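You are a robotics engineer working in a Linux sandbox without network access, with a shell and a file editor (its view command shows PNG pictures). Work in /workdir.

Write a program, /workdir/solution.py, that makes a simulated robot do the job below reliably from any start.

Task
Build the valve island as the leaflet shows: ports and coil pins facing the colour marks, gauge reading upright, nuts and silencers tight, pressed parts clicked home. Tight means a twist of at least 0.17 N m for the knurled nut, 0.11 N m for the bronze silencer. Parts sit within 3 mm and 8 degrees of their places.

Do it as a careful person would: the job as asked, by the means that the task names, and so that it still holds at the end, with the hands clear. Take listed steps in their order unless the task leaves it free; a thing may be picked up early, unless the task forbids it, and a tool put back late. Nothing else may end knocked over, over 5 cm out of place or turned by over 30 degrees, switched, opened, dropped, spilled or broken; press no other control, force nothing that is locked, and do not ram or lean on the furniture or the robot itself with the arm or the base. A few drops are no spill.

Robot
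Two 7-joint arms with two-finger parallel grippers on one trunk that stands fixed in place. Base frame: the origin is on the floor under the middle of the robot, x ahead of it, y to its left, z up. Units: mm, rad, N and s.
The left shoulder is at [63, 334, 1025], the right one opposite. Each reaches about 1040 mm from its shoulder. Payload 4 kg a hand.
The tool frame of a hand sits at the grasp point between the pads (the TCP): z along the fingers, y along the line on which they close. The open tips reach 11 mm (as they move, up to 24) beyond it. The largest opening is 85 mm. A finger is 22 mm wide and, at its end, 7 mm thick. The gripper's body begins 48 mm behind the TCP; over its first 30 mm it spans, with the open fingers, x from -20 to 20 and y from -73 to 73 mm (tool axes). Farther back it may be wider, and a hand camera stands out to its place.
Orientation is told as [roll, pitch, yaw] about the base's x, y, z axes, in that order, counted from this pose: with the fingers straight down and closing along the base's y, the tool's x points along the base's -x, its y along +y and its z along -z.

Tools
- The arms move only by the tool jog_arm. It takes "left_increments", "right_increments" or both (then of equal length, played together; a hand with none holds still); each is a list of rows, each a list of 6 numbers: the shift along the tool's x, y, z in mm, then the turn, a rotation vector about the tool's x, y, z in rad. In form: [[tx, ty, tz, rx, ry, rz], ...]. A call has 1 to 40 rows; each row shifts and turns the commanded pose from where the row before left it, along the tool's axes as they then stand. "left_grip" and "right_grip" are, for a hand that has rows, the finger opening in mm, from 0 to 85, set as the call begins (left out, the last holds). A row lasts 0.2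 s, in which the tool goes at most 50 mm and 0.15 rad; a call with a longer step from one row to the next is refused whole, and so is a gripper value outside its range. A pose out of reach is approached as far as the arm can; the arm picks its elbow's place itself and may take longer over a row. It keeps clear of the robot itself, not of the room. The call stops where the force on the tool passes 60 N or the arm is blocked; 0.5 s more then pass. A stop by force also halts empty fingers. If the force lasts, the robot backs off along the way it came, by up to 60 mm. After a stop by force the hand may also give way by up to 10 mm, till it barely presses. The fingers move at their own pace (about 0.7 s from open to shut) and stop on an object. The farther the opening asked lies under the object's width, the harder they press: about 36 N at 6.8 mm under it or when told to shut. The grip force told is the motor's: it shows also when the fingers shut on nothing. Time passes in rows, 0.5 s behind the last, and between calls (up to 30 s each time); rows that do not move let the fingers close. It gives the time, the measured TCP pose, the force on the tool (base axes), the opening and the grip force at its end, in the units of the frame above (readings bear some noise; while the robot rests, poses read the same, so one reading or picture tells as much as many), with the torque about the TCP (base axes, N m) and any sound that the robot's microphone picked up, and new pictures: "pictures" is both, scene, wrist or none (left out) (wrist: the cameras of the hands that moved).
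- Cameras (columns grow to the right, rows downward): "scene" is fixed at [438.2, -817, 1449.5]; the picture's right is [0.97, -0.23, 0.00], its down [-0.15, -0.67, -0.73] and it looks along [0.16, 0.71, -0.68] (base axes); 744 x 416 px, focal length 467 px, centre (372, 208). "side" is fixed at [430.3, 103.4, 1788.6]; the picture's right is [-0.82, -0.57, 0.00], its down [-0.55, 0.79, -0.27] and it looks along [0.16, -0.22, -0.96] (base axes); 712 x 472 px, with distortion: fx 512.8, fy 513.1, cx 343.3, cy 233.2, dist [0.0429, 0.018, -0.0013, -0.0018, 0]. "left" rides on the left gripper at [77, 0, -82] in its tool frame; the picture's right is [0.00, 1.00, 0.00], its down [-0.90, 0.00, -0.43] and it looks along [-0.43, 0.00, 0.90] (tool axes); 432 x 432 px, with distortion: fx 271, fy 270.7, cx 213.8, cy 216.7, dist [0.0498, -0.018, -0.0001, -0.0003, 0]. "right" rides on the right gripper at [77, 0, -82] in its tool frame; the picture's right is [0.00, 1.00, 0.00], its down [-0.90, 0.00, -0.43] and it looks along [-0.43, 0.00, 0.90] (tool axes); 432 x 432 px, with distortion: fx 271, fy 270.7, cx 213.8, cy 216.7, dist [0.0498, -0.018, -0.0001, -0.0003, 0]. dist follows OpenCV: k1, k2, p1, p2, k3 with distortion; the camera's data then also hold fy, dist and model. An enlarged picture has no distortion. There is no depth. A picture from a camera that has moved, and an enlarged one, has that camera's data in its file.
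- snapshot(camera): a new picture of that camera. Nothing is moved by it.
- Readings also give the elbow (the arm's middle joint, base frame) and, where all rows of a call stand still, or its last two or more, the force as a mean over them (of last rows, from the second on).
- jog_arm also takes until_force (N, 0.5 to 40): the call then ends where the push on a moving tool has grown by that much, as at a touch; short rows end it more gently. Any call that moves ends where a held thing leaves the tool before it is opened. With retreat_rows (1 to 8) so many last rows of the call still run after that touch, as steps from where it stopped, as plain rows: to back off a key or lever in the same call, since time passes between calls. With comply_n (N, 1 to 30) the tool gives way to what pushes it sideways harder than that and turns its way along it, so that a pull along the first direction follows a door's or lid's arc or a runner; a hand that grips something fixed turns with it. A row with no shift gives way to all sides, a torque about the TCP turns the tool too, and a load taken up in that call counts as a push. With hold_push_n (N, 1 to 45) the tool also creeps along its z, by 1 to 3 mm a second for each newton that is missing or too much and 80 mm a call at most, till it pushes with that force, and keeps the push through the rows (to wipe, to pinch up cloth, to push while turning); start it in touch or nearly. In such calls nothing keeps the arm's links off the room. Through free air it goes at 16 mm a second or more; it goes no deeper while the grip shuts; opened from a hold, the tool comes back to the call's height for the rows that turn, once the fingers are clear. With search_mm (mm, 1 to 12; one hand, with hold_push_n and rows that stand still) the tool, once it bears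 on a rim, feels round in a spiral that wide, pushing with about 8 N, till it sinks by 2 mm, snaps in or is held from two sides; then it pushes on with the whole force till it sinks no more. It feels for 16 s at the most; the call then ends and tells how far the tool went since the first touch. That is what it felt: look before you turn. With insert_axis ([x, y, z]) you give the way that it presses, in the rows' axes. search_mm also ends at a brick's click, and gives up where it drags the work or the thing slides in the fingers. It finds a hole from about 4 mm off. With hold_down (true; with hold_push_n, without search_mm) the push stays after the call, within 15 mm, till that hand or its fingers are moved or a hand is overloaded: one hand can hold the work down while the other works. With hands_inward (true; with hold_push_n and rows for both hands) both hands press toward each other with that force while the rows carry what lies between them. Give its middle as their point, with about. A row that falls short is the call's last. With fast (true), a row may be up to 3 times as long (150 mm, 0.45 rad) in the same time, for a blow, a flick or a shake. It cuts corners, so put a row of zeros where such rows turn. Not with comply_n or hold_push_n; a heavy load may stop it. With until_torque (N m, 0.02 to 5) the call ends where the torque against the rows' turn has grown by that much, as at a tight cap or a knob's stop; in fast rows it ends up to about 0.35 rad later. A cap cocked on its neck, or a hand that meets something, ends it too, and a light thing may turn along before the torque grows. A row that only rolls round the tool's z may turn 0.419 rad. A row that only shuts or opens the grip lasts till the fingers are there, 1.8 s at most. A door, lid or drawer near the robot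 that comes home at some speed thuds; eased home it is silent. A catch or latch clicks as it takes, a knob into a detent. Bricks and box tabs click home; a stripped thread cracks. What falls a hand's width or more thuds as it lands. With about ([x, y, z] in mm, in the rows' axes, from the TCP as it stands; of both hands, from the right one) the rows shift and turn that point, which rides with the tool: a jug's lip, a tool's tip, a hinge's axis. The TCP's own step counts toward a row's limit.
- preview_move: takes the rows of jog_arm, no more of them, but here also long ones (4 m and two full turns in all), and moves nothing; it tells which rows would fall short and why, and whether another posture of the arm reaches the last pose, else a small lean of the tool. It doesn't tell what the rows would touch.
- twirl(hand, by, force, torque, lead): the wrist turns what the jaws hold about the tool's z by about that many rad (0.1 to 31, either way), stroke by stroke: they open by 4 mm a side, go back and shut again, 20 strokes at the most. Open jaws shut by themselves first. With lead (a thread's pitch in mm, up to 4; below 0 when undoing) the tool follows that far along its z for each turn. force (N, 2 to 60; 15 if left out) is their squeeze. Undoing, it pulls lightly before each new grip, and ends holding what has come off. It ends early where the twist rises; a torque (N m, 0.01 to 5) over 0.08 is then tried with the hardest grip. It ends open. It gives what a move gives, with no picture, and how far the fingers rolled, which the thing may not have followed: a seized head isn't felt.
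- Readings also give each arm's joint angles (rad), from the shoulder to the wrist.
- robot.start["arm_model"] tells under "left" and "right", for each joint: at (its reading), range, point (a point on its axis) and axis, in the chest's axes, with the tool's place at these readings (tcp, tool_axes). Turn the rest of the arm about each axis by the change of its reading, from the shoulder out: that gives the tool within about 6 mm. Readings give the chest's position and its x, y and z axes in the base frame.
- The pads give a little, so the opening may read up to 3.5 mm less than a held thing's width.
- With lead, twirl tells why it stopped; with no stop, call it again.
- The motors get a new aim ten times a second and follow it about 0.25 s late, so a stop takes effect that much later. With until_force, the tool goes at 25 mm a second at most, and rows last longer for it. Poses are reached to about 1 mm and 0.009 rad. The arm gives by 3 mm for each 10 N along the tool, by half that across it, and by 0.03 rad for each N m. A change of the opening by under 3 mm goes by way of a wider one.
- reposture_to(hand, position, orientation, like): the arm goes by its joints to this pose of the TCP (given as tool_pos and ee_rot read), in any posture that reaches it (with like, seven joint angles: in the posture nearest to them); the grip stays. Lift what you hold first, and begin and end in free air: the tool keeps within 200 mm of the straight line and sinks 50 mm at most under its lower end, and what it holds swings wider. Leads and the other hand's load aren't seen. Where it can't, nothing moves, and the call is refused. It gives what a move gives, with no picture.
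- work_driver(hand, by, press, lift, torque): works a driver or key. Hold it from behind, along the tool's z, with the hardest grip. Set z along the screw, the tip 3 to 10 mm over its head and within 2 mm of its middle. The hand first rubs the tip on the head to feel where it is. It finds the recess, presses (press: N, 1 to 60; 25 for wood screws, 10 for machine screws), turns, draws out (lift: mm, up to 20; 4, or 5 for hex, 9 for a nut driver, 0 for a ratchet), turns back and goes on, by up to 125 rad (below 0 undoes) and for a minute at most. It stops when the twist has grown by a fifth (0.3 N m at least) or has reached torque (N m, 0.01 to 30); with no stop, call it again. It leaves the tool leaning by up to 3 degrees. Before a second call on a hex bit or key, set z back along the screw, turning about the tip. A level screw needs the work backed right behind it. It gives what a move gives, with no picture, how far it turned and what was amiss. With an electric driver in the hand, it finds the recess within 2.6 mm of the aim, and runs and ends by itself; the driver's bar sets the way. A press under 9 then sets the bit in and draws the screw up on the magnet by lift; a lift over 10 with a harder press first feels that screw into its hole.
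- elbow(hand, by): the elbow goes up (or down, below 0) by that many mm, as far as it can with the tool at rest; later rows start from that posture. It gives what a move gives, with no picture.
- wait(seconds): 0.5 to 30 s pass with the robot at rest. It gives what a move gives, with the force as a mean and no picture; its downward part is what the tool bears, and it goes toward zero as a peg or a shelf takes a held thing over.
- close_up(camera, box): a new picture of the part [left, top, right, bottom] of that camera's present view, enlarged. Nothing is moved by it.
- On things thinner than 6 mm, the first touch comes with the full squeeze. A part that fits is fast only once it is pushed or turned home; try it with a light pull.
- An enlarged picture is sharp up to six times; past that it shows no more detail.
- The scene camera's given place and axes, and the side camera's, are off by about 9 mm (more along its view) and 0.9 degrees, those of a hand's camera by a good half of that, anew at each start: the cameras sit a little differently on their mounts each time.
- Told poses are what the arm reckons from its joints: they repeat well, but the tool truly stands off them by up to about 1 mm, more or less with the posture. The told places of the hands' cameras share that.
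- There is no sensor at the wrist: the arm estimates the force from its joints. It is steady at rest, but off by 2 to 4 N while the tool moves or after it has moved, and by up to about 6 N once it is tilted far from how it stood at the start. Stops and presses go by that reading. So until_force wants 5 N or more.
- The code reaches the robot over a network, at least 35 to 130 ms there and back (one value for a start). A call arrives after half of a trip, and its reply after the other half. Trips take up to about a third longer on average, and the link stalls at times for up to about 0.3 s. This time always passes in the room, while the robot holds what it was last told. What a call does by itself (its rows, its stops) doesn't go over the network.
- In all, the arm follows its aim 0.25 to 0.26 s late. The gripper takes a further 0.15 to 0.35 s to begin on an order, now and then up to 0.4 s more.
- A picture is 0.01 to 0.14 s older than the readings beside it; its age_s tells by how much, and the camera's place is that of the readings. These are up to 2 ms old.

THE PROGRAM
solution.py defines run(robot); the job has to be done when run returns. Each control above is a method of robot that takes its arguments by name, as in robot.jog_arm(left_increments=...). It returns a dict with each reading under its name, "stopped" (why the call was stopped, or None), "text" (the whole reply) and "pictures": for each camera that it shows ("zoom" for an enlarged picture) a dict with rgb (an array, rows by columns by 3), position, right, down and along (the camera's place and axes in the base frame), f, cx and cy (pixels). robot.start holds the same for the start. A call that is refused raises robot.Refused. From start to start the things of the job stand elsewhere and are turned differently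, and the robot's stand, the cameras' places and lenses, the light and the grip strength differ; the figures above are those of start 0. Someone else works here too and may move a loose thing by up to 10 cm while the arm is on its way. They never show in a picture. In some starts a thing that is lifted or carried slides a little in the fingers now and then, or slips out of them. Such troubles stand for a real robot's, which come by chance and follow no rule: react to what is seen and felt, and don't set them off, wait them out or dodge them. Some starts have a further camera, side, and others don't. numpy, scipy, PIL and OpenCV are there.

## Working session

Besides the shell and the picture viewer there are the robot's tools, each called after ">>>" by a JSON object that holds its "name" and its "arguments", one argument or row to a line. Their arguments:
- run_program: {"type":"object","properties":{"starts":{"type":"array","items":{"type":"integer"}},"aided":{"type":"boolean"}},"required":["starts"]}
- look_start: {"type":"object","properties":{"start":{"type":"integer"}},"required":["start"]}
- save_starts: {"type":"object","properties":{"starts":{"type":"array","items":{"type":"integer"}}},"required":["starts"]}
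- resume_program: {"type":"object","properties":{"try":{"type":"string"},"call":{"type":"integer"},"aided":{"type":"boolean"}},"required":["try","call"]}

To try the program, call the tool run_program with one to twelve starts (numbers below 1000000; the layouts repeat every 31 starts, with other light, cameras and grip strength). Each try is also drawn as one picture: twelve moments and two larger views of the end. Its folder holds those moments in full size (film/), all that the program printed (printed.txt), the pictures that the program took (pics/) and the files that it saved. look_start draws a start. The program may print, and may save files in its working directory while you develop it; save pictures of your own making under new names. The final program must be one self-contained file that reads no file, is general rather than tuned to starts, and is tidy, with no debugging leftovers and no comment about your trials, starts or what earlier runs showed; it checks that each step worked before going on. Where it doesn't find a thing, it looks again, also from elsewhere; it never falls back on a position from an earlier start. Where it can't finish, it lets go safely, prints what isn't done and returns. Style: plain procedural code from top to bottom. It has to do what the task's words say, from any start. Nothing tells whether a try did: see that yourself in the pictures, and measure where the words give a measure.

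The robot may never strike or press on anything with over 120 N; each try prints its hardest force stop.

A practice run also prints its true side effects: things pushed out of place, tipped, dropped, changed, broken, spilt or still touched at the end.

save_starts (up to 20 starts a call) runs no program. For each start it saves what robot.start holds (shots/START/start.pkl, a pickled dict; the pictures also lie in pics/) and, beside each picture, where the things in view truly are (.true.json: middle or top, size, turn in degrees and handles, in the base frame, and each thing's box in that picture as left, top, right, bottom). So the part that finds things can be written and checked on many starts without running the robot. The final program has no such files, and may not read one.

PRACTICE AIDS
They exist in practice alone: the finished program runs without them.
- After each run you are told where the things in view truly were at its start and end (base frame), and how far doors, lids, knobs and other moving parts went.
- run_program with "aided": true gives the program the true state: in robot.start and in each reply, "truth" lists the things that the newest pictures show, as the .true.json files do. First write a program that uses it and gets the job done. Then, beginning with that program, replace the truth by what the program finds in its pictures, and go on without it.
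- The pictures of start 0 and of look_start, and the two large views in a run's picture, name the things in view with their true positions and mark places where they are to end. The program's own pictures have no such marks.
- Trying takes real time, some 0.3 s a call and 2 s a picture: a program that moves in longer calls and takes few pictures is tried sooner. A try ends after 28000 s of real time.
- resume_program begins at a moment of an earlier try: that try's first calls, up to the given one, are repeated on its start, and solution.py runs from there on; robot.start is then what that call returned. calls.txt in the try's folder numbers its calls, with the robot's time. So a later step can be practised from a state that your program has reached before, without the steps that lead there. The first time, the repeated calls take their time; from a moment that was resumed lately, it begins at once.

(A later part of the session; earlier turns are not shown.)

```bash
cd /workdir && cat src/00_head.py src/10_geometry.py src/20_models.py src/30_arms.py
```

```text
"""Builds the valve island: valves and plate, coils, nuts, silencers, then gauge and coupling.

Lengths are in mm. A pose is a 4 x 4 matrix, in the base frame unless said otherwise.
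"""
from functools import lru_cache

import cv2
import numpy as np
from numpy.linalg import inv, norm
from scipy.optimize import least_squares
from scipy.spatial.transform import Rotation

HANDS = ("left", "right")
SIDE = {"left": 1, "right": -1}

# All that is known of the robot and the bench; filled in as the job goes on.
world = {}


def note(*a): pass
# ---------------------------------------------------------------- geometry

def shift(x=0.0, y=0.0, z=0.0):
    pose = np.eye(4)
    pose[:3, 3] = x, y, z
    return pose


def turn(axis, degrees):
    """A turn about the x, y or z axis."""
    i, j = {"x": (1, 2), "y": (2, 0), "z": (0, 1)}[axis]
    c, s = np.cos(np.radians(degrees)), np.sin(np.radians(degrees))
    pose = np.eye(4)
    pose[i, i], pose[i, j], pose[j, i], pose[j, j] = c, -s, s, c
    return pose


def twist(six):
    """A shift and a rotation vector as one pose."""
    pose = shift(*six[:3])
    pose[:3, :3] = cv2.Rodrigues(np.array(six[3:6], float))[0]
    return pose


def untwist(pose):
    return np.r_[pose[:3, 3], Rotation.from_matrix(pose[:3, :3]).as_rotvec()]


def apply(pose, points):
    return np.asarray(points, float) @ pose[:3, :3].T + pose[:3, 3]


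def unit(vectors):
    return vectors / np.maximum(norm(vectors, axis=-1, keepdims=True), 1e-9)


def solid(lower, upper, colour, smooth=False):
    """The convex body between two rings of corners, with points sampled along its edges."""
    n = len(lower)
    corners = np.vstack([lower, upper])
    ahead = np.roll(np.arange(n), -1)
    axis = upper.mean(0) - lower.mean(0)
    normals = unit(np.vstack([np.cross(lower[ahead] - lower, upper - lower), -axis, axis]))
    offsets = np.sum(normals * np.vstack([lower, lower[0], upper[0]]), 1)
    samples = []
    for i, j in enumerate(ahead):
        for a, b, other, soft in ((i, j, n, False), (n + i, n + j, n + 1, False), (j, n + j, j, smooth)):
            edge = corners[b] - corners[a]
            count = int(np.ceil(norm(edge) / 1.5 - 0.2))
            for k in range(count):
                samples.append(np.r_[corners[a] + edge * (k + 0.5) / count, unit(edge),
                                     normals[i], normals[other], soft])
    return {"corners": corners, "normals": normals, "offsets": offsets, "colour": colour,
            "edges": np.array(samples)}


def box(x0, x1, y0, y1, z0, z1, colour=None):
    ring = np.array([[x0, y0, 0], [x1, y0, 0], [x1, y1, 0], [x0, y1, 0]], float)
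    return solid(ring + [0, 0, z0], ring + [0, 0, z1], colour)


def drum(r0, r1, z0, z1, colour=None, at=np.eye(4), sides=24):
    """A cylinder or cone about the z axis of the pose 'at'."""
    angles = np.arange(sides) * 2 * np.pi / sides
    ring = np.c_[np.cos(angles), np.sin(angles), np.zeros(sides)]
    return solid(apply(at, ring * r0 + [0, 0, z0]), apply(at, ring * r1 + [0, 0, z1]), colour, sides > 6)


def placed(solids, pose):
    """The solids' corners and faces once they stand at a pose."""
    result = []
    for body in solids:
        normals = body["normals"] @ pose[:3, :3].T
        result.append({"corners": apply(pose, body["corners"]), "normals": normals,
                       "offsets": body["offsets"] + normals @ pose[:3, 3], "colour": body["colour"]})
    return result


def moved(body, offset):
    """A solid shifted by an offset, edges and all."""
    return {**placed([body], shift(*offset))[0], "edges": body["edges"] + np.r_[offset, np.zeros(10)]}


def corners_of(solids):
    return np.vstack([body["corners"] for body in solids])


def tilt_of(pose):
    return np.degrees(np.arccos(np.clip(pose[..., 2, 2], -1, 1)))


def hidden(points, eye, solids, shrink=0.2):
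    """Which points one of the solids hides from the eye."""
    result = np.zeros(len(points), bool)
    for body in solids:
        outside = points @ body["normals"].T - body["offsets"] + shrink
        rate = (eye - points) @ body["normals"].T + 1e-9
        crossing = -outside / rate
        enters = np.where(rate < 0, crossing, 0).max(1)
        leaves = np.where(rate > 0, crossing, 1).min(1)
        result |= enters < leaves
    return result
# ---------------------------------------------------------------- the things

# The manifold's frame lies on its top at the middle station; x points away from the colour marks.
BENCH_HEIGHT = 740.0
MANIFOLD_HEIGHT = 36.0
STATIONS = (108.0, 54.0, 0.0, -54.0, -108.0)
EXHAUST_PORTS = ((26.0, -162.0), (-26.0, -162.0))
GAUGE_PORT = (26.0, -220.0)
AIR_PORT = (-30.0, -220.0)
VALVE_COLOURS = ("red", "yellow", "green", "blue")


# A part's frame lies under its middle or bore, and is turned like the manifold's once it is fitted.
def valve_solids(colour):
    solids = [box(-30, 30, -15, 15, 0, 9.5), box(-29.7, 29.7, -14.7, 14.7, 9.5, 27.8, colour),
              drum(4.5, 4.5, 28, 58, at=shift(8)), drum(4, 4, 58, 69.5, at=shift(8)),
              drum(3, 3, 27.8, 28, at=shift(-23.3))]
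    for side in (-1, 1):
        port = shift(0, 7 * side, 18) @ turn("y", -90)
        solids += [drum(5, 5, 30, 37.3, at=port), drum(5, 5, 37.3, 39.3, at=port),
                   box(-8, 20, 13 * side - 1.2, 13 * side + 1.2, 27.8, 30, colour)]
    return solids


def silencer_solids(collar):
    cone = drum(9.5, 8.5, 17, 42.4, "bronze")
    cone["edges"][cone["edges"][:, 2] > 42, -1] = True       # its top is rounded off
    return [cone, collar, drum(6.3, 6.3, 0, 8, "yellow")]


SOLIDS = {
    **{colour + " valve": valve_solids(colour) for colour in VALVE_COLOURS},
    "plate": [box(-29.7, 29.7, -14.7, 14.7, 0.3, 15.8, "black"), box(-30, 30, -15, 15, 0, 9.5, "black"),
              drum(2.8, 2.8, -0.1, 0, "black", shift(21)), drum(2.8, 2.8, -0.1, 0, "black", shift(-21))],
    "coil": [box(-16, 12, -10.8, 10.8, 0, 30, "black"), drum(5, 5, 30, 30.1, "black"), drum(5, 5, -0.1, 0, "black"),
             box(-26, -16, -3.2, 3.2, 23.2, 24), box(-26, -16, 5.1, 5.9, 7.7, 14), box(-26, -16, -5.9, -5.1, 7.7, 14)],
    "nut": [drum(11.9, 11.9, 4, 14.2, "yellow"), drum(9.5, 9.5, 0, 4, "yellow"),
            drum(4.3, 4.3, 14.9, 15), drum(4.3, 4.3, -0.1, 0)],
    "silencer": silencer_solids(drum(10.6, 10.6, 8, 17, "yellow")),
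    "coupling": [drum(11.5, 11.5, 25.5, 45.3, "blue"), drum(10.2, 10.2, 14, 25.5), drum(5, 5, 0, 14),
                 drum(9, 9, 45.3, 52), drum(5.4, 5.4, 52, 52.1, "blue")],
    "gauge": [drum(19.7, 19.7, 22, 40, "black"), drum(18.1, 18.1, 40, 40.1, "white"), drum(7, 7, 14, 22),
              drum(4, 4, 0, 14)],
}
# From close by it shows how a silencer's hexagon is turned.
CLOSE_SHAPES = {"silencer": [silencer_solids(drum(11.5, 11.5, 8, 17, "yellow", turn("z", spin), 6))
                             for spin in range(0, 60, 10)]}
KEY_COLOUR = {**{colour + " valve": colour for colour in VALVE_COLOURS}, "plate": "black", "coil": "black",
              "nut": "yellow", "silencer": "bronze", "coupling": "blue", "gauge": "white"}
COUNT = {kind: {"coil": 4, "nut": 4, "silencer": 2}.get(kind, 1) for kind in SOLIDS}
ROUND = ("nut", "silencer", "coupling", "gauge")
# Parts that look much the same either way up, and the turn that takes the one way to the other.
TURNED_OVER = {kind: shift(z=height) @ turn("x", 180) for kind, height in (("plate", 15.8), ("coil", 30), ("nut", 15))}
STEM_LENGTH = {"silencer": 8.0, "coupling": 14.0, "gauge": 14.0}
DIAL_HEIGHT = 40.0
NEEDLE_HEADING = 135.0      # where the gauge's needle rests when its dial reads upright

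# What is fixed to the bench, in the manifold's frame.
BENCH = box(-278, 226, -651, 545, -37, -36)
MANIFOLD = box(-52, 52, -250, 135, -36, 0)
BLOCK = box(-48, 67, -432, -317, -36, -16)
SCREW_TABS = [box(24, 46, -265, 151, -36, -31), box(-46, -24, -265, 151, -36, -31), box(-1, 20, -446, -303, -36, -31)]
MANIFOLD_PAINTED = ([box(-53, -43, -121, 121, -14, 0)],
                    [drum(9, 9, 0, 2, at=shift(*port)) for port in (GAUGE_PORT, AIR_PORT)],
                    [box(-15, 15, station - 9, station + 9, -1, 0) for station in STATIONS])
WALL = box(224, 400, -800, 700, -36, 900)

# The leaflet's frame lies at the middle of its lower edge, its z running up the sheet.
LEAFLET_LEAN = 15.0
LEAFLET = box(0, 3, -210, 210, 0, 303)
LEAFLET_PRINT = box(0, 1, -205, 205, 40, 303)
LEAFLET_FOOT = placed([box(0, 121, -210, 210, 0, 3)], turn("y", -LEAFLET_LEAN))[0]


# The steps of the leaflet, in its order: each part and its place in the manifold's frame.
STEPS = ([(colour + " valve", (0, y, 0)) for colour, y in zip(VALVE_COLOURS, STATIONS)]
         + [("plate", (0, STATIONS[4], 0))]
         + [("coil", (8, y, 28)) for y in STATIONS[:4]]
         + [("nut", (8, y, 58)) for y in STATIONS[:4]]
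         + [("silencer", (*port, -7.7)) for port in EXHAUST_PORTS]
         + [("gauge", (*GAUGE_PORT, -12)), ("coupling", (*AIR_PORT, -12))])

# How far above its place a part meets the rim of its pins, stem or port, and how far once it has entered.
ENTRY = {"valve": (8.0, 4.5), "plate": (8.0, 4.5), "coil": (42.0, 30.0), "nut": (12.0, 9.8),
         "silencer": (8.0, 6.8), "gauge": (13.5, 10.5), "coupling": (13.5, 10.5)}

# For screwing: the hand's lean, how far its heading may stray, its opening and fingertip height while rolling,
# the rounds that it takes, the fingertip height while tightening, and the twist that counts as tight (N m).
THREADS = {"nut": {"lean": 25, "heading": 28, "opening": 26.5, "rolling": 7.5, "rounds": 23,
                   "tightening": 7.0, "twist": 0.17},
           "silencer": {"lean": 16, "heading": 90, "opening": 21.0, "rolling": 27.0, "rounds": 17,
                        "tightening": 13.0, "twist": 0.11}}
STROKE = 36         # degrees that a tightening stroke goes to either side
FIRST_TURN = 40     # degrees that start a thread before the part is let go

# What the manifold's top shows round the places of the parts.
LANDMARKS = ([box(-15, 15, y - 9, y + 9, 0, 0.1) for y in STATIONS]
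             + [drum(3, 3, 0.1, 0.2, at=shift(x, y)) for x in (-9, 0, 9) for y in STATIONS]
             + [drum(6.5, 6.5, 0, 0.1, at=shift(*port)) for port in EXHAUST_PORTS]
             + [drum(bore + rim, bore + rim, top - 0.1, top, at=shift(*port))
                for rim, top in ((4.1, 1.4), (0, 1.5)) for port, bore in ((GAUGE_PORT, 4.3), (AIR_PORT, 5.3))])


def middle_of(kind):
    """The middle of a part's coloured body."""
    return next(body for body in SOLIDS[kind] if body["colour"])["corners"].mean(0)


def cloud_of(kind):
    """Points along a part's edges."""
    return np.vstack([body["edges"][::4, :3] for body in SOLIDS[kind]])


def fingertip(opening):
    """How far the fingertips reach beyond the TCP."""
    return np.sqrt(57.15 ** 2 - (opening / 2 - 5) ** 2) - 32.8


def slab(half_width, lower, upper):
    """A body of one width between two cuts, each given as (from y, to y, z)."""
    rings = [np.array([[-half_width, y0, z], [half_width, y0, z], [half_width, y1, z], [-half_width, y1, z]], float)
             for y0, y1, z in (lower, upper)]
    return solid(*rings, None)


def finger_solids(opening):
    """Both fingers in the tool's frame: pad, back, knuckle, links and root."""
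    tip, y = fingertip(opening), opening / 2
    finger = [box(-11, 11, y, y + 7.3, tip - 38, tip), slab(8, (y, y + 14, tip - 33), (y, y + 12, tip - 9)),
              slab(13.5, (y + 2, y + 28, tip - 44), (y + 2, y + 14, tip - 33)),
              slab(19.5, (5, 21, -77), (y + 1, y + 15, tip - 38)),
              slab(13.5, (40, 73, -78), (y + 14, y + 28, tip - 44)), box(-20, 20, 0, 28, -78, -48)]
    return finger + placed(finger, turn("z", 180))


# The rest of the hand: palm, cable box, camera, the wrist's own camera; and rings round the last link.
HAND_BOXES = [box(-32, 32, -68, 68, -95, -72), box(-56, -37, -20, 20, -118, -82), box(37, 97, -17, 17, -118, -80),
              box(40, 85, -47, 47, -170, -138)]
HAND_RINGS = corners_of([drum(46, 50, z, z - 15, sides=14) for z in range(-95, -380, -30)])
# ---------------------------------------------------------------- arms

FINGERS_DOWN = turn("x", 180)       # the hand's camera is on the side away from the robot
UPPER_ARM = 421.0
FOREARM = 314.5
WRIST_BEHIND_TCP = 309.5
CAMERA_LEAN = 25.5
CAMERA_MOUNT = shift(77, 0, -82) @ turn("y", -CAMERA_LEAN) @ turn("z", 90)
REST_JOINTS = [-1.12, 0.61, -1.47, 1.77, 0.67, 1.27, -0.49]     # either arm at rest, its elbow up and out
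# The least and most for each joint that keep it off its stops, the elbow up and out, and the wrist bent.
EASY_JOINTS = np.array([[-2.8, 0.3, -2.2, 0.3, -2.7, 0.45, -2.7], [2.8, 1.6, -0.3, 2.35, 2.7, 1.8, 2.7]])


def command(name, **arguments):
    reply = getattr(world["robot"], name)(**arguments)
    if "left_tool_pos" in reply:
        world["reading"] = reply
    sounds = "".join(line for line in reply["text"].splitlines() if line.startswith("heard"))
    if "snap" in sounds:
        world["clicked"] = True
        world.pop("sprung", None)
    if "pop" in sounds:
        world["sprung"] = (working_hand(), apply(tool_pose(working_hand()), [0, 0, 20]))
    return reply


def reading(hand, name):
    return np.array(world["reading"][hand + "_" + name], float)


def tool_pose(hand):
    roll, pitch, yaw = np.degrees(reading(hand, "ee_rot"))
    return shift(*reading(hand, "tool_pos")) @ turn("z", yaw) @ turn("y", pitch) @ turn("x", roll) @ turn("y", 180)


def aimed(point, heading, lean):
    """The tool at a point, its fingers leaning toward a heading, its camera on top."""
    return shift(*point) @ turn("z", heading) @ turn("y", -lean) @ FINGERS_DOWN


def shoulder(hand):
    return np.array([60.0, 330.0 * SIDE[hand], 1025.0])


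def bearing(hand, point):
    way = np.asarray(point)[..., :2] - shoulder(hand)[:2]
    return np.degrees(np.arctan2(way[..., 1], way[..., 0]))


def wrapped(degrees):
    return (degrees + 180) % 360 - 180


def wrist(poses):
    return poses[..., :3, 3] - WRIST_BEHIND_TCP * poses[..., :3, 2]


def heading_of(poses):
    """Where the tool's camera would point to if the tool were set upright."""
    axes = poses[..., :3, :3] * [1, -1, -1]
    return np.degrees(np.arctan2(axes[..., 1, 0] - axes[..., 0, 1], axes[..., 0, 0] + axes[..., 1, 1]))


def wrist_turn(hand, poses):
    """How far the last joint is turned at each pose, if the elbow stands up and out."""
    way = wrist(poses) - shoulder(hand)
    span = np.clip(norm(way, axis=-1, keepdims=True), 250, 725)
    outward = unit(np.cross([0, 0, SIDE[hand]], way))
    to_elbow = unit(outward + SIDE[hand] * np.cross(unit(way), outward))
    along = (span ** 2 + FOREARM ** 2 - UPPER_ARM ** 2) / (2 * span)
    forearm = along * unit(way) - np.sqrt(FOREARM ** 2 - along ** 2) * to_elbow
    return np.degrees(np.arctan2(*(np.sum(forearm * poses[..., :3, axis], -1) for axis in (1, 0))))


def coordinates(hand, pose, turned=None):
    """Place, lean and heading, the heading counted so that no move crosses the last joint's stop."""
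    turned = wrist_turn(hand, pose) if turned is None else turned
    middle = bearing(hand, wrist(pose)) - 50 * SIDE[hand]
    heading = middle + wrapped(heading_of(pose) - turned - middle) + turned
    lean = untwist(pose @ FINGERS_DOWN @ turn("z", -heading))
    return np.r_[pose[:3, 3], lean[3:], heading]


def path_through(hand, poses, mm, rad, turned=None):
    """The poses, with steps of at most mm and rad filled in between."""
    stages = [coordinates(hand, poses[0], turned)]
    for pose in poses[1:]:
        first = stages[-1]
        way = coordinates(hand, pose) - first
        if abs(wrapped(way[6])) < 35:
            way[6] = wrapped(way[6])
        count = int(np.ceil(max(norm(way[:3]) / mm, (norm(way[3:6]) + abs(np.radians(way[6]))) / rad) - 1e-6))
        stages += [first + way * (i + 1) / count for i in range(count)]
    return [twist(stage) @ turn("z", stage[6]) @ FINGERS_DOWN for stage in stages]


def arm_at(hand, joints):
    """The tool's pose at these joint angles, and how it shifts (in m) and turns with each of them."""
    model = world["robot"].start["arm_model"][hand]
    link, points, axes = shift(*world["reading"]["chest position"]), [], []
    for point, axis, angle in zip(np.array(model["point"]), np.array(model["axis"]), joints - model["at"]):
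        points.append(apply(link, point))
        axes.append(link[:3, :3] @ axis)
        link = link @ twist(np.r_[point, angle * axis]) @ shift(*-point)
    pose = link @ shift(*model["tcp"])
    pose[:3, :3] = link[:3, :3] @ np.transpose(model["tool_axes"])
    return pose, np.c_[np.cross(axes, pose[:3, 3] - points) / 1000, axes].T


def contortion(hand, joints, poses):
    """A cost for how far the joints, moving as little as they can, leave their easy range along the poses."""
    course = [np.array(joints)]
    start, turned = arm_at(hand, course[0])[0], -SIDE[hand] * np.degrees(joints[6])
    for aim in path_through(hand, [start, *poses], 30.0, 0.1, turned):
        pose, rates = arm_at(hand, course[-1])
        miss = np.r_[(aim[:3, 3] - pose[:3, 3]) / 1000, untwist(aim @ inv(pose))[3:]]
        course.append(course[-1] + rates.T @ np.linalg.solve(rates @ rates.T + 4e-4 * np.eye(6), miss))
    excess = abs(course - np.clip(course, *EASY_JOINTS)).max(0)
    return min(np.sum((excess / 0.12) ** 2), 40.0)


def rows_of(path):
    return [untwist(inv(a) @ b).tolist() for a, b in zip(path, path[1:])]


def rows_through(hand, poses, mm=45.0, rad=0.13):
    """The rows that take the tool from where it is through the poses."""
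    last_joint = np.degrees(reading(hand, "joint angles")[6])
    return rows_of(path_through(hand, [tool_pose(hand), *poses], mm, rad, -SIDE[hand] * last_joint))


def jog(hand, rows, grip=None, **options):
    if grip is not None:
        options[hand + "_grip"] = float(np.clip(grip, 0, 85))
    for first in range(0, len(rows), 40):
        reply = command("jog_arm", **{hand + "_increments": rows[first:first + 40]}, **options)
        if reply["stopped"]:
            break
    return reply


def still(count):
    return [[0.0] * 6] * count


def set_fingers(hand, opening):
    jog(hand, still(1), opening)


def error_to(hand, pose):
    """How far the tool is from a pose, in mm and degrees."""
    error = untwist(inv(tool_pose(hand)) @ pose)
    return norm(error[:3]), np.degrees(norm(error[3:]))


def move(hand, *poses, mm=45.0, rad=0.13, grip=None, within=3.0):
    """Goes through the poses and trims the last one. Tells whether the tool got there."""
    reply = jog(hand, rows_through(hand, poses, mm, rad) + still(1), grip)
    for _ in range(4):
        off, askew = error_to(hand, poses[-1])
        blocked = reply["stopped"] or norm(reading(hand, "contact_force")) > 20
        if blocked or off > 25 or askew > 10 or (off < within and askew < within):
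            break
        reply = jog(hand, rows_through(hand, poses[-1:], 10.0) + still(1))
    off, askew = error_to(hand, poses[-1])
    return not reply["stopped"] and off < 3 and askew < 3


def viewpoint(point, distance, heading, lean=CAMERA_LEAN):
    """The tool pose from which the hand's camera looks straight at a point."""
    camera = aimed([0, 0, 0], heading, lean) @ CAMERA_MOUNT
    return aimed(np.asarray(point) - apply(camera, [0, 0, distance]), heading, lean)


def rest_pose(hand):
    return aimed([450, 400 * SIDE[hand], 1000], 0, 5)


def working_hand():
    return max(HANDS, key=lambda hand: error_to(hand, rest_pose(hand))[0])
```

```bash
cd /workdir && cat src/40_pictures.py src/42_edges.py src/45_manifold.py src/50_finding.py
```

```text
# ---------------------------------------------------------------- pictures

FAINT_EDGE = 0.6        # a step in tone that counts as half an edge


def tones(rgb):
    """The picture smoothed and evenly exposed, with its dark tones spread."""
    return np.sqrt(cv2.GaussianBlur(np.float32(rgb * (120 / max(np.median(rgb), 1))), (0, 0), 0.7))


def photograph(hand, point=None, radius=0.0):
    """A picture from a hand's camera: its whole view, or enlarged round a point."""
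    lens = world["lens"][hand]
    size = lens["rgb"].shape[0]
    frame = [0, 0, size, size]
    if point is not None:
        x, y, z = apply(inv(tool_pose(hand) @ CAMERA_MOUNT @ world["mount error"][hand]), point)
        half = np.clip(lens["f"] * radius / z, size / 12, size / 2)
        u, v = np.clip([lens["cx"] + lens["f"] * x / z, lens["cy"] + lens["f"] * y / z], half, size - half)
        frame = [int(u - half), int(v - half), int(u - half) + int(2 * half), int(v - half) + int(2 * half)]
    shot = command("close_up", camera=hand, box=frame)["pictures"]["zoom"]
    told = shift(*shot["position"])
    told[:3, :3] = np.c_[shot["right"], shot["down"], shot["along"]]
    return {"rgb": shot["rgb"], "f": shot["f"], "centre": np.array([shot["cx"], shot["cy"]]) - 0.5,
            "zoom": shot["f"] / lens["f"], "tones": tones(shot["rgb"]),
            "told": told, "camera": told @ world["mount error"][hand],
            "tool": tool_pose(hand), "fingers": placed(finger_solids(reading(hand, "width")), tool_pose(hand))}


def project(picture, points):
    local = (np.asarray(points, float) - picture["camera"][:3, 3]) @ picture["camera"][:3, :3]
    return picture["centre"] + picture["f"] * local[..., :2] / np.maximum(local[..., 2:], 1.0)


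def on_level(picture, pixels, z):
    """Where the rays through pixels meet a level plane."""
    flat = (np.asarray(pixels, float) - picture["centre"]) / picture["f"]
    rays = np.concatenate([flat, np.ones_like(flat[..., :1])], -1) @ picture["camera"][:3, :3].T
    eye = picture["camera"][:3, 3]
    return eye + rays * (z - eye[2]) / rays[..., 2:]


def sample(image, pixels):
    pixels = pixels.astype(np.float32)
    return cv2.remap(image, pixels[..., 0], pixels[..., 1], cv2.INTER_LINEAR)


def grid(half_x, half_y, step):
    """Points of the plane z = 0, with x along the rows and y along the columns."""
    x, y = np.meshgrid(np.arange(-half_x, half_x + step / 2, step),
                       np.arange(-half_y, half_y + step / 2, step), indexing="ij")
    return np.dstack([x, y, np.zeros_like(x)])


def best_match(image, pattern):
    """How well the pattern fits at best, and how many rows and columns off the middle it does."""
    scores = np.nan_to_num(cv2.matchTemplate(image, pattern, cv2.TM_CCOEFF_NORMED))
    inner = scores[1:-1, 1:-1]
    i, j = np.add(np.unravel_index(inner.argmax(), inner.shape), 1)
    offset = []
    for (a, b, c), index, size in ((scores[i - 1:i + 2, j], i, scores.shape[0]),
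                                   (scores[i, j - 1:j + 2], j, scores.shape[1])):
        offset.append(index - (size - 1) / 2 + np.clip((c - a) / (4 * b - 2 * a - 2 * c + 1e-9), -1, 1))
    return float(scores[i, j]), np.array(offset)
# ---------------------------------------------------------------- fitting shapes to pictures

def silhouette(picture, solids, grow=0):
    """The pixels that the solids cover."""
    mask = np.zeros(picture["rgb"].shape[:2], np.uint8)
    for body in solids:
        corners = body["corners"]
        depth = apply(inv(picture["camera"]), corners)[:, 2] - 10
        if depth.min() < 0:
            cuts = [a + (b - a) * da / (da - db) for a, da in zip(corners, depth) if da > 0
                    for b, db in zip(corners, depth) if db < 0]
            corners = np.vstack([corners[depth > 0], *cuts])
        if len(corners):
            hull = cv2.convexHull(np.round(16 * project(picture, corners)).astype(np.int32))
            cv2.fillConvexPoly(mask, hull, 1, cv2.LINE_8, 4)
    return cv2.dilate(mask, disc(grow)) > 0


def disc(radius):
    return (norm(grid(int(radius), int(radius), 1), axis=2) <= radius + 0.3).astype(np.uint8)


def outline(picture, solids, pose, screens):
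    """Points of the edges that show, the edges' directions, and the share that no screen hides."""
    eye = apply(inv(pose), picture["camera"][:3, 3])
    edges = np.vstack([body["edges"] for body in solids])
    first, second = (np.sum((eye - edges[:, :3]) * edges[:, k:k + 3], 1) > 0 for k in (6, 9))
    edges = edges[(first != second) | (first & (edges[:, 12] == 0))]
    edges = edges[~hidden(edges[:, :3], eye, solids)]
    points = apply(pose, edges[:, :3])
    pixels = project(picture, points)
    shows = (pixels > 3).all(1) & (pixels < len(picture["rgb"]) - 4).all(1)
    shows &= ~hidden(points + 3 * unit(picture["camera"][:3, 3] - points), picture["camera"][:3, 3], screens, -1.5)
    return points[shows], edges[shows, 3:6] @ pose[:3, :3].T, shows.mean()


def fit_edges(picture, solids, pose, screens, frame, play, reaches=(4.0, 2.0, 1.0), faint=FAINT_EDGE):
    """Draws a thing's pose to the edges in a picture.

    'play' is how far it may shift along and turn about the frame's axes (mm, degrees). Gives the
    pose, the share of its edges that the picture bears out, and the share that is in view.
    """
    stiffness = np.diag(1 / np.maximum(np.r_[play[:3], np.radians(play[3:])], 1e-4) ** 2)
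    pixel = apply(inv(picture["camera"]), frame[:3, 3])[2] / picture["f"]
    step = max(pixel / 2, 0.15)
    guess, change, score, share = pose, np.zeros(6), 0.0, 0.0
    for reach in reaches:
        points, directions, share = outline(picture, solids, pose, screens)
        if len(points) < 15:
            return guess, 0.0, share
        pixels = project(picture, points)
        along = (project(picture, points + 0.1 * directions) - pixels) * 10 * pixel
        across = unit(along)[:, ::-1] * [1, -1]
        offsets = step * np.arange(-int(2 * reach / step) - 9, int(2 * reach / step) + 10)
        profiles = sample(picture["tones"], pixels[:, None] + across[:, None] * offsets[:, None] / pixel)
        slopes = norm(profiles[:, 4:] - profiles[:, :-4], axis=2)
        before, slopes, after = slopes[:, :-2], slopes[:, 1:-1], slopes[:, 2:]
        peaks = (slopes > before) & (slopes >= after)
        offsets = offsets[3:-3] + peaks * step * (after - before) / (4 * slopes - 2 * before - 2 * after + 1e-6)
        sharp = slopes - cv2.erode(slopes, np.ones((1, 13), np.uint8))
        grain = np.median(sharp[peaks]) if peaks.any() else 0
        strength = peaks * sharp ** 2 / (sharp ** 2 + np.clip(5 * grain, faint, FAINT_EDGE) ** 2)
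        rates = np.stack([np.sum((project(picture, apply(frame @ twist(nudge) @ inv(frame), points)) - pixels)
                                 * across, 1) for nudge in 1e-3 * np.eye(6)], 1) * 1e3 * pixel
        lengths, begun = norm(along, axis=1), change
        for width in np.geomspace(reach, max(reach * 0.4, 0.7 * pixel), 6):
            misses = offsets - (rates @ (change - begun))[:, None]
            votes = strength * np.exp(-0.5 * (misses / width) ** 2)
            weights = votes * (lengths / (votes.sum(1) + 0.3))[:, None] / (0.5 + width) ** 2
            change = change + np.linalg.solve((rates.T * weights.sum(1)) @ rates + stiffness,
                                              rates.T @ np.sum(weights * misses, 1) - stiffness @ change)
        pose = frame @ twist(change) @ inv(frame) @ guess
        score = float(votes.max(1) @ lengths / lengths.sum())
    return pose, score, share
# ---------------------------------------------------------------- the manifold, and the cameras' true mounts

def manifold_paint(points):
    """The colours of the manifold's top at points of its frame."""
    x, y = points[..., 0], points[..., 1]
    paint = np.empty(points.shape, np.float32)
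    paint[:] = 100, 104, 110
    paint[(abs(x) < 52) & (y < 135) & (y > -251)] = 140, 140, 136
    marks = [(175, 55, 50), (190, 155, 45), (45, 130, 70), (55, 85, 165), (45, 45, 45)]
    for station, mark in zip(STATIONS, marks):
        paint[(abs(x) < 15) & (abs(y - station) < 9)] = 40
        paint[(abs(x + 48) < 4.5) & (abs(y - station) < 12)] = mark
        for dot in (-9, 0, 9):
            paint[np.hypot(x - dot, y - station) < 3] = 88
    for port in (GAUGE_PORT, AIR_PORT):
        paint[abs(np.hypot(x - port[0], y - port[1]) - 7) < 2] = 75, 145, 195
    return paint


def spot_manifold(picture):
    """The manifold's rough pose in a picture from above, and how well it fits."""
    middle = on_level(picture, picture["centre"], BENCH_HEIGHT + MANIFOLD_HEIGHT)
    pattern = cv2.blur(manifold_paint(grid(60, 204, 3) + [0, -58, 0]), (2, 2))
    image = cv2.blur(picture["rgb"].astype(np.float32), (3, 3))
    found = []
    for heading in range(-60, 61, 2):
        frame = shift(*middle) @ turn("z", heading)
        score, offset = best_match(sample(image, project(picture, apply(frame, grid(300, 330, 3)))), pattern)
        found.append((score, frame @ shift(3 * offset[0], 3 * offset[1] + 58)))
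    return max(found, key=lambda item: item[0])


def spot_gaskets(picture, manifold, reach):
    """The stations whose gaskets show, each with the pixel of its middle."""
    pattern = cv2.GaussianBlur(manifold_paint(grid(18, 13, 0.25))[..., 1], (0, 0), 1.5)
    grey = picture["rgb"].mean(2).astype(np.float32)
    seen = []
    for station in STATIONS:
        frame = manifold @ shift(y=station)
        patch = sample(grey, project(picture, apply(frame, grid(18 + reach, 13 + reach, 0.25))))
        score, offset = best_match(patch, pattern)
        if score > (0.8 if reach > 5 else 0.92):
            seen.append((station, project(picture, apply(frame, np.r_[offset * 0.25, 0]))))
    return seen


def solve_mount(pictures, manifold):
    """The camera's error on its mount, the manifold's pose and the misfit that is left, in mm."""
    def poses(values):
        return twist(values[:6]), manifold @ shift(*values[6:9]) @ turn("z", values[9])

    def misfits(values, sightings):
        error, pose = poses(values)
        result = [values[:6] / [60, 60, 60, 0.1, 0.1, 0.1], values[8:9]]
        for picture, station, pixel in sightings:
            point = apply(pose, [0, station, 0])
            scale = norm(point - picture["told"][:3, 3]) / picture["f"]
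            result.append((project({**picture, "camera": picture["told"] @ error}, point) - pixel) * scale)
        return np.concatenate(result)

    values = np.zeros(10)
    for reach in (22, 8, 2):
        error, pose = poses(values)
        sightings = [(picture, *seen) for picture in pictures
                     for seen in spot_gaskets({**picture, "camera": picture["told"] @ error}, pose, reach)]
        if len(sightings) < 8:
            return error, pose, np.inf
        solution = least_squares(misfits, values, args=(sightings,), loss="soft_l1", f_scale=0.5, x_scale="jac")
        values = solution.x
    return (*poses(values), float(np.std(solution.fun[7:])))
# ---------------------------------------------------------------- finding the things

LEAST_SCORE = 0.22
SURE_SCORE = 0.34


def find_leaflet(pictures):
    """The leaflet's pose: where its white margin stands out most from what is round it."""
    foot = [[[0, y, z] for z in (5, -3)] for y in range(-200, 201, 20)]
    sides = [[[0, side * y, z] for y in (207.5, 212.5)] for side in (-1, 1) for z in range(8, 70, 6)]
    pictures = [picture for picture in pictures if apply(inv(world["bench"]), picture["camera"][:3, 3])[0] > -100]
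    best = world["bench"] @ shift(100, -52, -MANIFOLD_HEIGHT)
    for pairs, spans, step in ((foot, (51, 0, 75), 3), (foot + sides, (3, 160, 3), 3),
                               (foot + sides, (6, 6, 12), 3), (foot + sides, (3, 3, 3), 1)):
        xs, ys, angles = (np.arange(-span, span + 1, step) for span in spans)
        poses = [best @ shift(x, y) @ turn("z", angle / 5) for x in xs for y in ys for angle in angles]
        points = np.array([apply(pose @ turn("y", LEAFLET_LEAN), pairs) for pose in poses])
        contrast = np.zeros(len(poses))
        for picture in pictures:
            inside, outside = (sample(picture["tones"].mean(2), project(picture, points[:, :, k])) for k in (0, 1))
            contrast += np.sum(np.clip(inside - outside, -1, 3) * (inside * outside > 10), 1)
        best = poses[contrast.argmax()]
    return best @ turn("y", LEAFLET_LEAN)


def fixtures():
    return placed([MANIFOLD, BLOCK], world["bench"]) + placed([LEAFLET], world["leaflet"])


def screens_near(point, own=None):
    """What may stand between a camera and a part at this point."""
    near = [part for part in world["parts"] if part is not own and norm(part["pose"][:3, 3] - point) < 130]
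    return fixtures() + [body for part in near for body in solids_of(part)[:4]]


def solids_of(part):
    return placed(SOLIDS[part["kind"]], part["pose"])


def colour_maps(picture):
    """For each colour of the parts: 1 where it shows, 0 where not, 1/2 where a fixed thing has it too."""
    bench, leaflet, zoom = world["bench"], world["leaflet"], picture["zoom"]
    fingers = silhouette(picture, picture["fingers"], 7 * zoom)
    pale = silhouette(picture, fixtures() + placed([LEAFLET_FOOT], leaflet), 2 * zoom)
    elsewhere = ~silhouette(picture, placed([BENCH], bench))
    elsewhere = cv2.dilate(elsewhere.astype(np.uint8), disc(5)) > 0
    printed = silhouette(picture, placed([LEAFLET_PRINT], leaflet))
    marks, rings, gaskets = (silhouette(picture, placed(solids, bench), 2 * zoom) for solids in MANIFOLD_PAINTED)
    known = {"black": marks | gaskets | fingers, "blue": marks | rings}

    rgb = picture["tones"] ** 2
    bare = ~(fingers | pale | elsewhere)
    rgb = rgb / np.median(rgb[bare] if bare.sum() > 2000 else rgb[~fingers], 0) * np.float32([0.96, 1.0, 1.06])
    hue, saturation, value = cv2.split(cv2.cvtColor(rgb, cv2.COLOR_RGB2HSV))
    bare = np.float32(bare & (saturation < 0.25) & (value > 0.7) & (value < 1.8))
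    window = (int(91 * zoom),) * 2
    value /= (cv2.blur(value * bare, window) + 0.02) / (cv2.blur(bare, window) + 0.02)
    shows = {"white": (value > 1.22) & (saturation < 0.2),
             "red": (abs(wrapped(hue)) < 16) & (saturation > 0.35),
             "bronze": (hue > 18) & (hue < 40) & (saturation > 0.25),
             "yellow": (hue >= 40) & (hue < 70) & (saturation > 0.2),
             "green": (hue > 110) & (hue < 175) & (saturation > 0.27),
             "blue": (hue > 205) & (hue < 240) & (saturation > 0.35),
             "black": np.clip((0.72 - value) / 0.33, 0, 1.1) * (saturation < 0.3)}
    known["white"] = pale & ~rimmed_discs(value, picture["f"] / (picture["camera"][2, 3] - BENCH_HEIGHT - 50))
    return {colour: np.float32(mask * np.where(known.get(colour, marks) | printed | elsewhere, 0.5, 1))
            for colour, mask in shows.items()}


def rimmed_discs(value, scale):
    """Where a dark rim parts a pale disc of the dial's size from its surroundings."""
    pale = np.uint8((value > 1.1) & (value > 0.8 * cv2.dilate(value, disc(3))))
    mask = np.zeros_like(pale)
    for contour in cv2.findContours(pale, cv2.RETR_LIST, cv2.CHAIN_APPROX_SIMPLE)[0]:
        hull = cv2.convexHull(contour)
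        radius = cv2.minEnclosingCircle(hull)[1]
        if 14 < radius / scale < 24 and cv2.contourArea(hull) > 2.5 * radius ** 2:
            cv2.fillConvexPoly(mask, hull, 1)
    return cv2.dilate(mask, disc(1)) > 0


def settled(kind, pose, level):
    """The pose raised or lowered till the part rests on a level."""
    return shift(z=level - apply(pose, corners_of(SOLIDS[kind]))[:, 2].min()) @ pose


def attitudes(kind, upright, step=12):
    """The ways in which a part can stand, or else lie or lean."""
    if upright:
        tilts = [np.eye(4)]
    elif kind in ROUND:
        tilts = [turn("y", angle) for angle in ((90, 180) if kind == "nut" else (30, 60, 90, 180))]
    else:
        tilts = [turn("x", 90), turn("x", -90), turn("y", 90)] + [turn("x", 180)] * (kind in ("coil", "plate"))
    return [turn("z", heading) @ tilt for tilt in tilts
            for heading in ([0] if kind in ROUND and abs(tilt[2, 2]) > 0.99 else range(0, 360, step))]


def key_colour(kind, pose):
    return "black" if kind == "gauge" and tilt_of(pose) > 75 else KEY_COLOUR[kind]


def stencil(window, kind, pose):
    """1 where the part shows its key colour and -1 round that, scaled so that a full match sums to 1."""
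    mask = np.zeros(window["rgb"].shape[:2], np.uint8)
    for body in sorted(placed(SOLIDS[kind], pose), key=lambda body: body["corners"][:, 2].mean()):
        hull = cv2.convexHull(np.round(16 * project(window, body["corners"])).astype(np.int32))
        cv2.fillConvexPoly(mask, hull, int(body["colour"] == key_colour(kind, pose)), cv2.LINE_8, 4)
    ring = cv2.dilate(mask, np.ones((5, 5), np.uint8)) - mask
    return np.float32(mask / max(mask.sum(), 100) - 0.6 * ring / max(ring.sum(), 1))


def window_on(picture, point, half):
    """A square of the picture round a point, at one pixel to the mm."""
    f = apply(inv(picture["camera"]), point)[2]
    window = {"camera": picture["camera"], "f": f, "centre": np.zeros(2), "rgb": grid(half, half, 1)}
    window["centre"] = half - project(window, point)
    window["pixels"] = picture["centre"] + (window["rgb"][..., 1::-1] + half - window["centre"]) * picture["f"] / f
    return window


def shows_dial(kind, pose):
    return kind == "gauge" and tilt_of(pose) < 45


def read_needle(picture, pose):
    """The gauge's pose, turned about its stem as its red needle shows."""
    angles = np.radians(np.arange(360))[:, None]
    radii = np.arange(4.0, 13.0, 0.5)
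    dial = np.dstack([radii * np.cos(angles), radii * np.sin(angles), np.full((360, len(radii)), DIAL_HEIGHT)])
    redness = (sample(picture["tones"], project(picture, apply(pose, dial))) @ [1, -0.55, -0.55]).mean(1)
    redness = sum(np.roll(redness, step) * (6 - abs(step)) for step in range(-5, 6))
    return pose @ turn("z", redness.argmax() - NEEDLE_HEADING)


def may_stand_in_hole(kind, pose):
    return (kind in STEM_LENGTH and tilt_of(pose) < 45 and pose[2, 3] > BENCH_HEIGHT + 3
            and top_under(pose[:3, 3]) > BENCH_HEIGHT)


def could_rest(part):
    """Whether something bears the part, and its body keeps out of the manifold and the block."""
    if may_stand_in_hole(part["kind"], part["pose"]):
        return part["level"] > top_under(part["pose"][:3, 3]) - 18
    return part["level"] <= top_under(centre_of(part)) and all(point[2] > top_under(point) for point in core_of(part))


def examine(picture, maps, kind, pose, level, screens, reaches=(4.0, 2.0, 1.0)):
    """Fits a part that rests near this pose, and scores it by its edges and colour."""
    sway = 10 * (kind in ROUND and 10 < tilt_of(pose) < 80)
    sunk = may_stand_in_hole(kind, pose)
    pose, edges, share = fit_edges(picture, SOLIDS[kind], pose, screens, shift(*apply(pose, middle_of(kind))),
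                                   [6, 6, 4 * sunk, sway, sway, 12], reaches)
    level = max(pose[2, 3], BENCH_HEIGHT + 4) if sunk else level
    if kind in ROUND:
        heading = np.degrees(np.arctan2(pose[1, 2], pose[0, 2])) if abs(pose[2, 2]) < 0.999 else 0
        pose = shift(*pose[:3, 3]) @ turn("z", heading) @ turn("y", tilt_of(pose))
    pose = settled(kind, pose, level)
    if shows_dial(kind, pose):
        pose = read_needle(picture, pose)
    window = window_on(picture, apply(pose, middle_of(kind)), 45)
    colour = float(np.sum(stencil(window, kind, pose) * sample(maps[key_colour(kind, pose)], window["pixels"])))
    return {"kind": kind, "pose": pose, "level": level, "score": edges * max(colour, 0), "share": share,
            "range": window["f"], "fitted": False, "edges": edges}


def guesses_for(picture, maps, kind, pixel, level, upright):
    """Poses of a part that match the patch of colour at a pixel, the best first."""
    point = on_level(picture, pixel, level + (middle_of(kind)[2] if upright else 15))
    half = 42 if kind == "plate" or "valve" in kind else 28
    small, large = window_on(picture, point, half), window_on(picture, point, half + 24)
    patches = {colour: sample(maps[colour], large["pixels"]) for colour in maps}
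    guesses = []
    for attitude in attitudes(kind, upright):
        pose = settled(kind, attitude, level)
        middle = apply(pose, middle_of(kind))
        pose = shift(*on_level(picture, pixel, middle[2]) - middle) @ pose
        middle = apply(pose, middle_of(kind))
        scores = cv2.matchTemplate(patches[key_colour(kind, pose)], stencil(small, kind, pose), cv2.TM_CCORR)
        _, score, _, corner = cv2.minMaxLoc(scores)
        guesses.append((score, shift(*on_level(large, project(small, middle) + corner, middle[2]) - middle) @ pose))
    guesses.sort(key=lambda guess: -guess[0])
    return [pose for score, pose in guesses[:12 if upright else 40] if score > max(0.35, 0.75 * guesses[0][0])]


def top_under(point):
    """The level of the manifold, block or bench under a point."""
    return max([BENCH_HEIGHT] + [body["corners"][:, 2].max() for body in fixtures()[:2]
                                 if (body["normals"][:4] @ point < body["offsets"][:4]).all()])


def identify(picture, maps, kinds, pixel, upright):
    """The part that best explains a patch of colour."""
    tops = {top_under(on_level(picture, pixel, BENCH_HEIGHT + height)) for height in (35, 50)} - {BENCH_HEIGHT}
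    screens = picture["fingers"] + screens_near(on_level(picture, pixel, BENCH_HEIGHT))
    rough = [examine(picture, maps, kind, pose, level, screens, (3.0,)) for kind in kinds
             for level in {BENCH_HEIGHT, *tops, *(top - upright * STEM_LENGTH.get(kind, 0) for top in tops)}
             for pose in guesses_for(picture, maps, kind, pixel, level, upright)]
    rough = [part for part in rough if part["share"] > 0.5 and could_rest(part)]
    rough.sort(key=lambda part: -part["score"])
    found = [examine(picture, maps, part["kind"], part["pose"], part["level"], screens)
             for part in rough[:4 if upright else 8]]
    found = [part for part in found if upright or tilt_of(part["pose"]) > 12]
    return max(found, key=lambda part: part["score"], default={"score": 0.0})


def worth(part):
    """How far a sighting can be trusted."""
    return part["score"] * part["share"] / np.sqrt(part["range"])


def take_stock(picture, thorough=True, anew=None):
    """Brings the list of loose parts up to date with what a picture shows.

    Whatever is near the point 'anew' is made out from scratch.
    """
    maps = colour_maps(picture)
    doubted = []
    for part in sorted((part for part in world["parts"] if not part["fitted"]), key=worth):
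        screens = picture["fingers"] + screens_near(part["pose"][:3, 3], part)
        if outline(picture, SOLIDS[part["kind"]], part["pose"], screens)[2] > 0.75 * part["share"]:
            seen = {**part, **examine(picture, maps, part["kind"], part["pose"], part["level"], screens)}
            faintly = seen["score"] > LEAST_SCORE or seen["edges"] > 0.4
            if anew is not None and norm(centre_of(part) - anew) < 22:
                forget(part)
                doubted += [seen] * faintly
            elif seen["score"] > SURE_SCORE and seen["edges"] > 0.5:
                if worth(seen) > 0.9 * worth(part) or norm(centre_of(seen) - centre_of(part)) > 4:
                    part.update(seen)
            elif seen["edges"] < 0.5 and (seen["range"] < 1.3 * part["range"] or seen["score"] < 0.3 * LEAST_SCORE):
                forget(part)
                doubted += [max(part, seen, key=worth)] * faintly
    add_new_parts(picture, maps, thorough)
    for part in doubted:
        rivals = [other for other in world["parts"] if not other["fitted"] and clash(part, other)]
        if all(worth(part) > worth(other) for other in rivals):
            for other in rivals:
                forget(other)
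            world["parts"].append(part)
    for kind in SOLIDS:
        ranked = sorted(parts_of(kind), key=lambda part: -part["score"])
        for part in ranked[COUNT[kind]:]:
            if part["score"] < SURE_SCORE:
                forget(part)


def parts_of(kind):
    return [part for part in world["parts"] if part["kind"] == kind]


def add_new_parts(picture, maps, thorough):
    """Explains the patches of colour that no known part accounts for."""
    margin = 4 * picture["zoom"]
    explained = silhouette(picture, [body for part in world["parts"] for body in solids_of(part)], margin)
    border = np.pad(np.zeros(np.subtract(explained.shape, 24), bool), 12, constant_values=True)
    blind = silhouette(picture, picture["fingers"], 10) | border
    blur = 4 * picture["f"] / (picture["camera"][2, 3] - BENCH_HEIGHT)
    for colour in maps:
        kinds = [kind for kind in SOLIDS if KEY_COLOUR[kind] == colour]
        fresh = maps[colour] ** 2 * ~explained
        seeds = (cv2.GaussianBlur(fresh, (0, 0), blur) - 0.6 * cv2.blur(fresh, (int(14 * blur),) * 2)) * ~blind
        while seeds.max() > 0.35:
            maps[colour][explained] = np.minimum(maps[colour][explained], 0.25)
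            pixel = cv2.minMaxLoc(seeds)[3]
            cv2.circle(seeds, pixel, int(5 * blur), 0, -1)
            part = identify(picture, maps, kinds, pixel, True)
            if thorough and part["score"] < 0.45:
                lacking = [kind for kind in kinds + ["gauge"] * (colour == "black")
                           if sum(other["score"] > SURE_SCORE for other in parts_of(kind)) < COUNT[kind]]
                lying = identify(picture, maps, lacking, pixel, False)
                part = lying if lying["score"] > 1.15 * part["score"] else part
            if part["score"] > LEAST_SCORE:
                world["parts"].append(part)
                explained |= silhouette(picture, solids_of(part), margin)
                seeds[explained] = 0


def centre_of(part):
    return apply(part["pose"], middle_of(part["kind"]))


def core_of(part):
    """A few points well inside a part."""
    return np.array([0.8 * body["corners"].mean(0) + 0.2 * centre_of(part) for body in solids_of(part)[:3]])


def clash(part, other):
    """Whether two sightings take up the same room."""
    return (norm(centre_of(part) - centre_of(other)) < 20
            or norm(core_of(part)[:, None] - core_of(other), axis=2).min() < 11)


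def forget(part):
    world["parts"] = [other for other in world["parts"] if other is not part]
```

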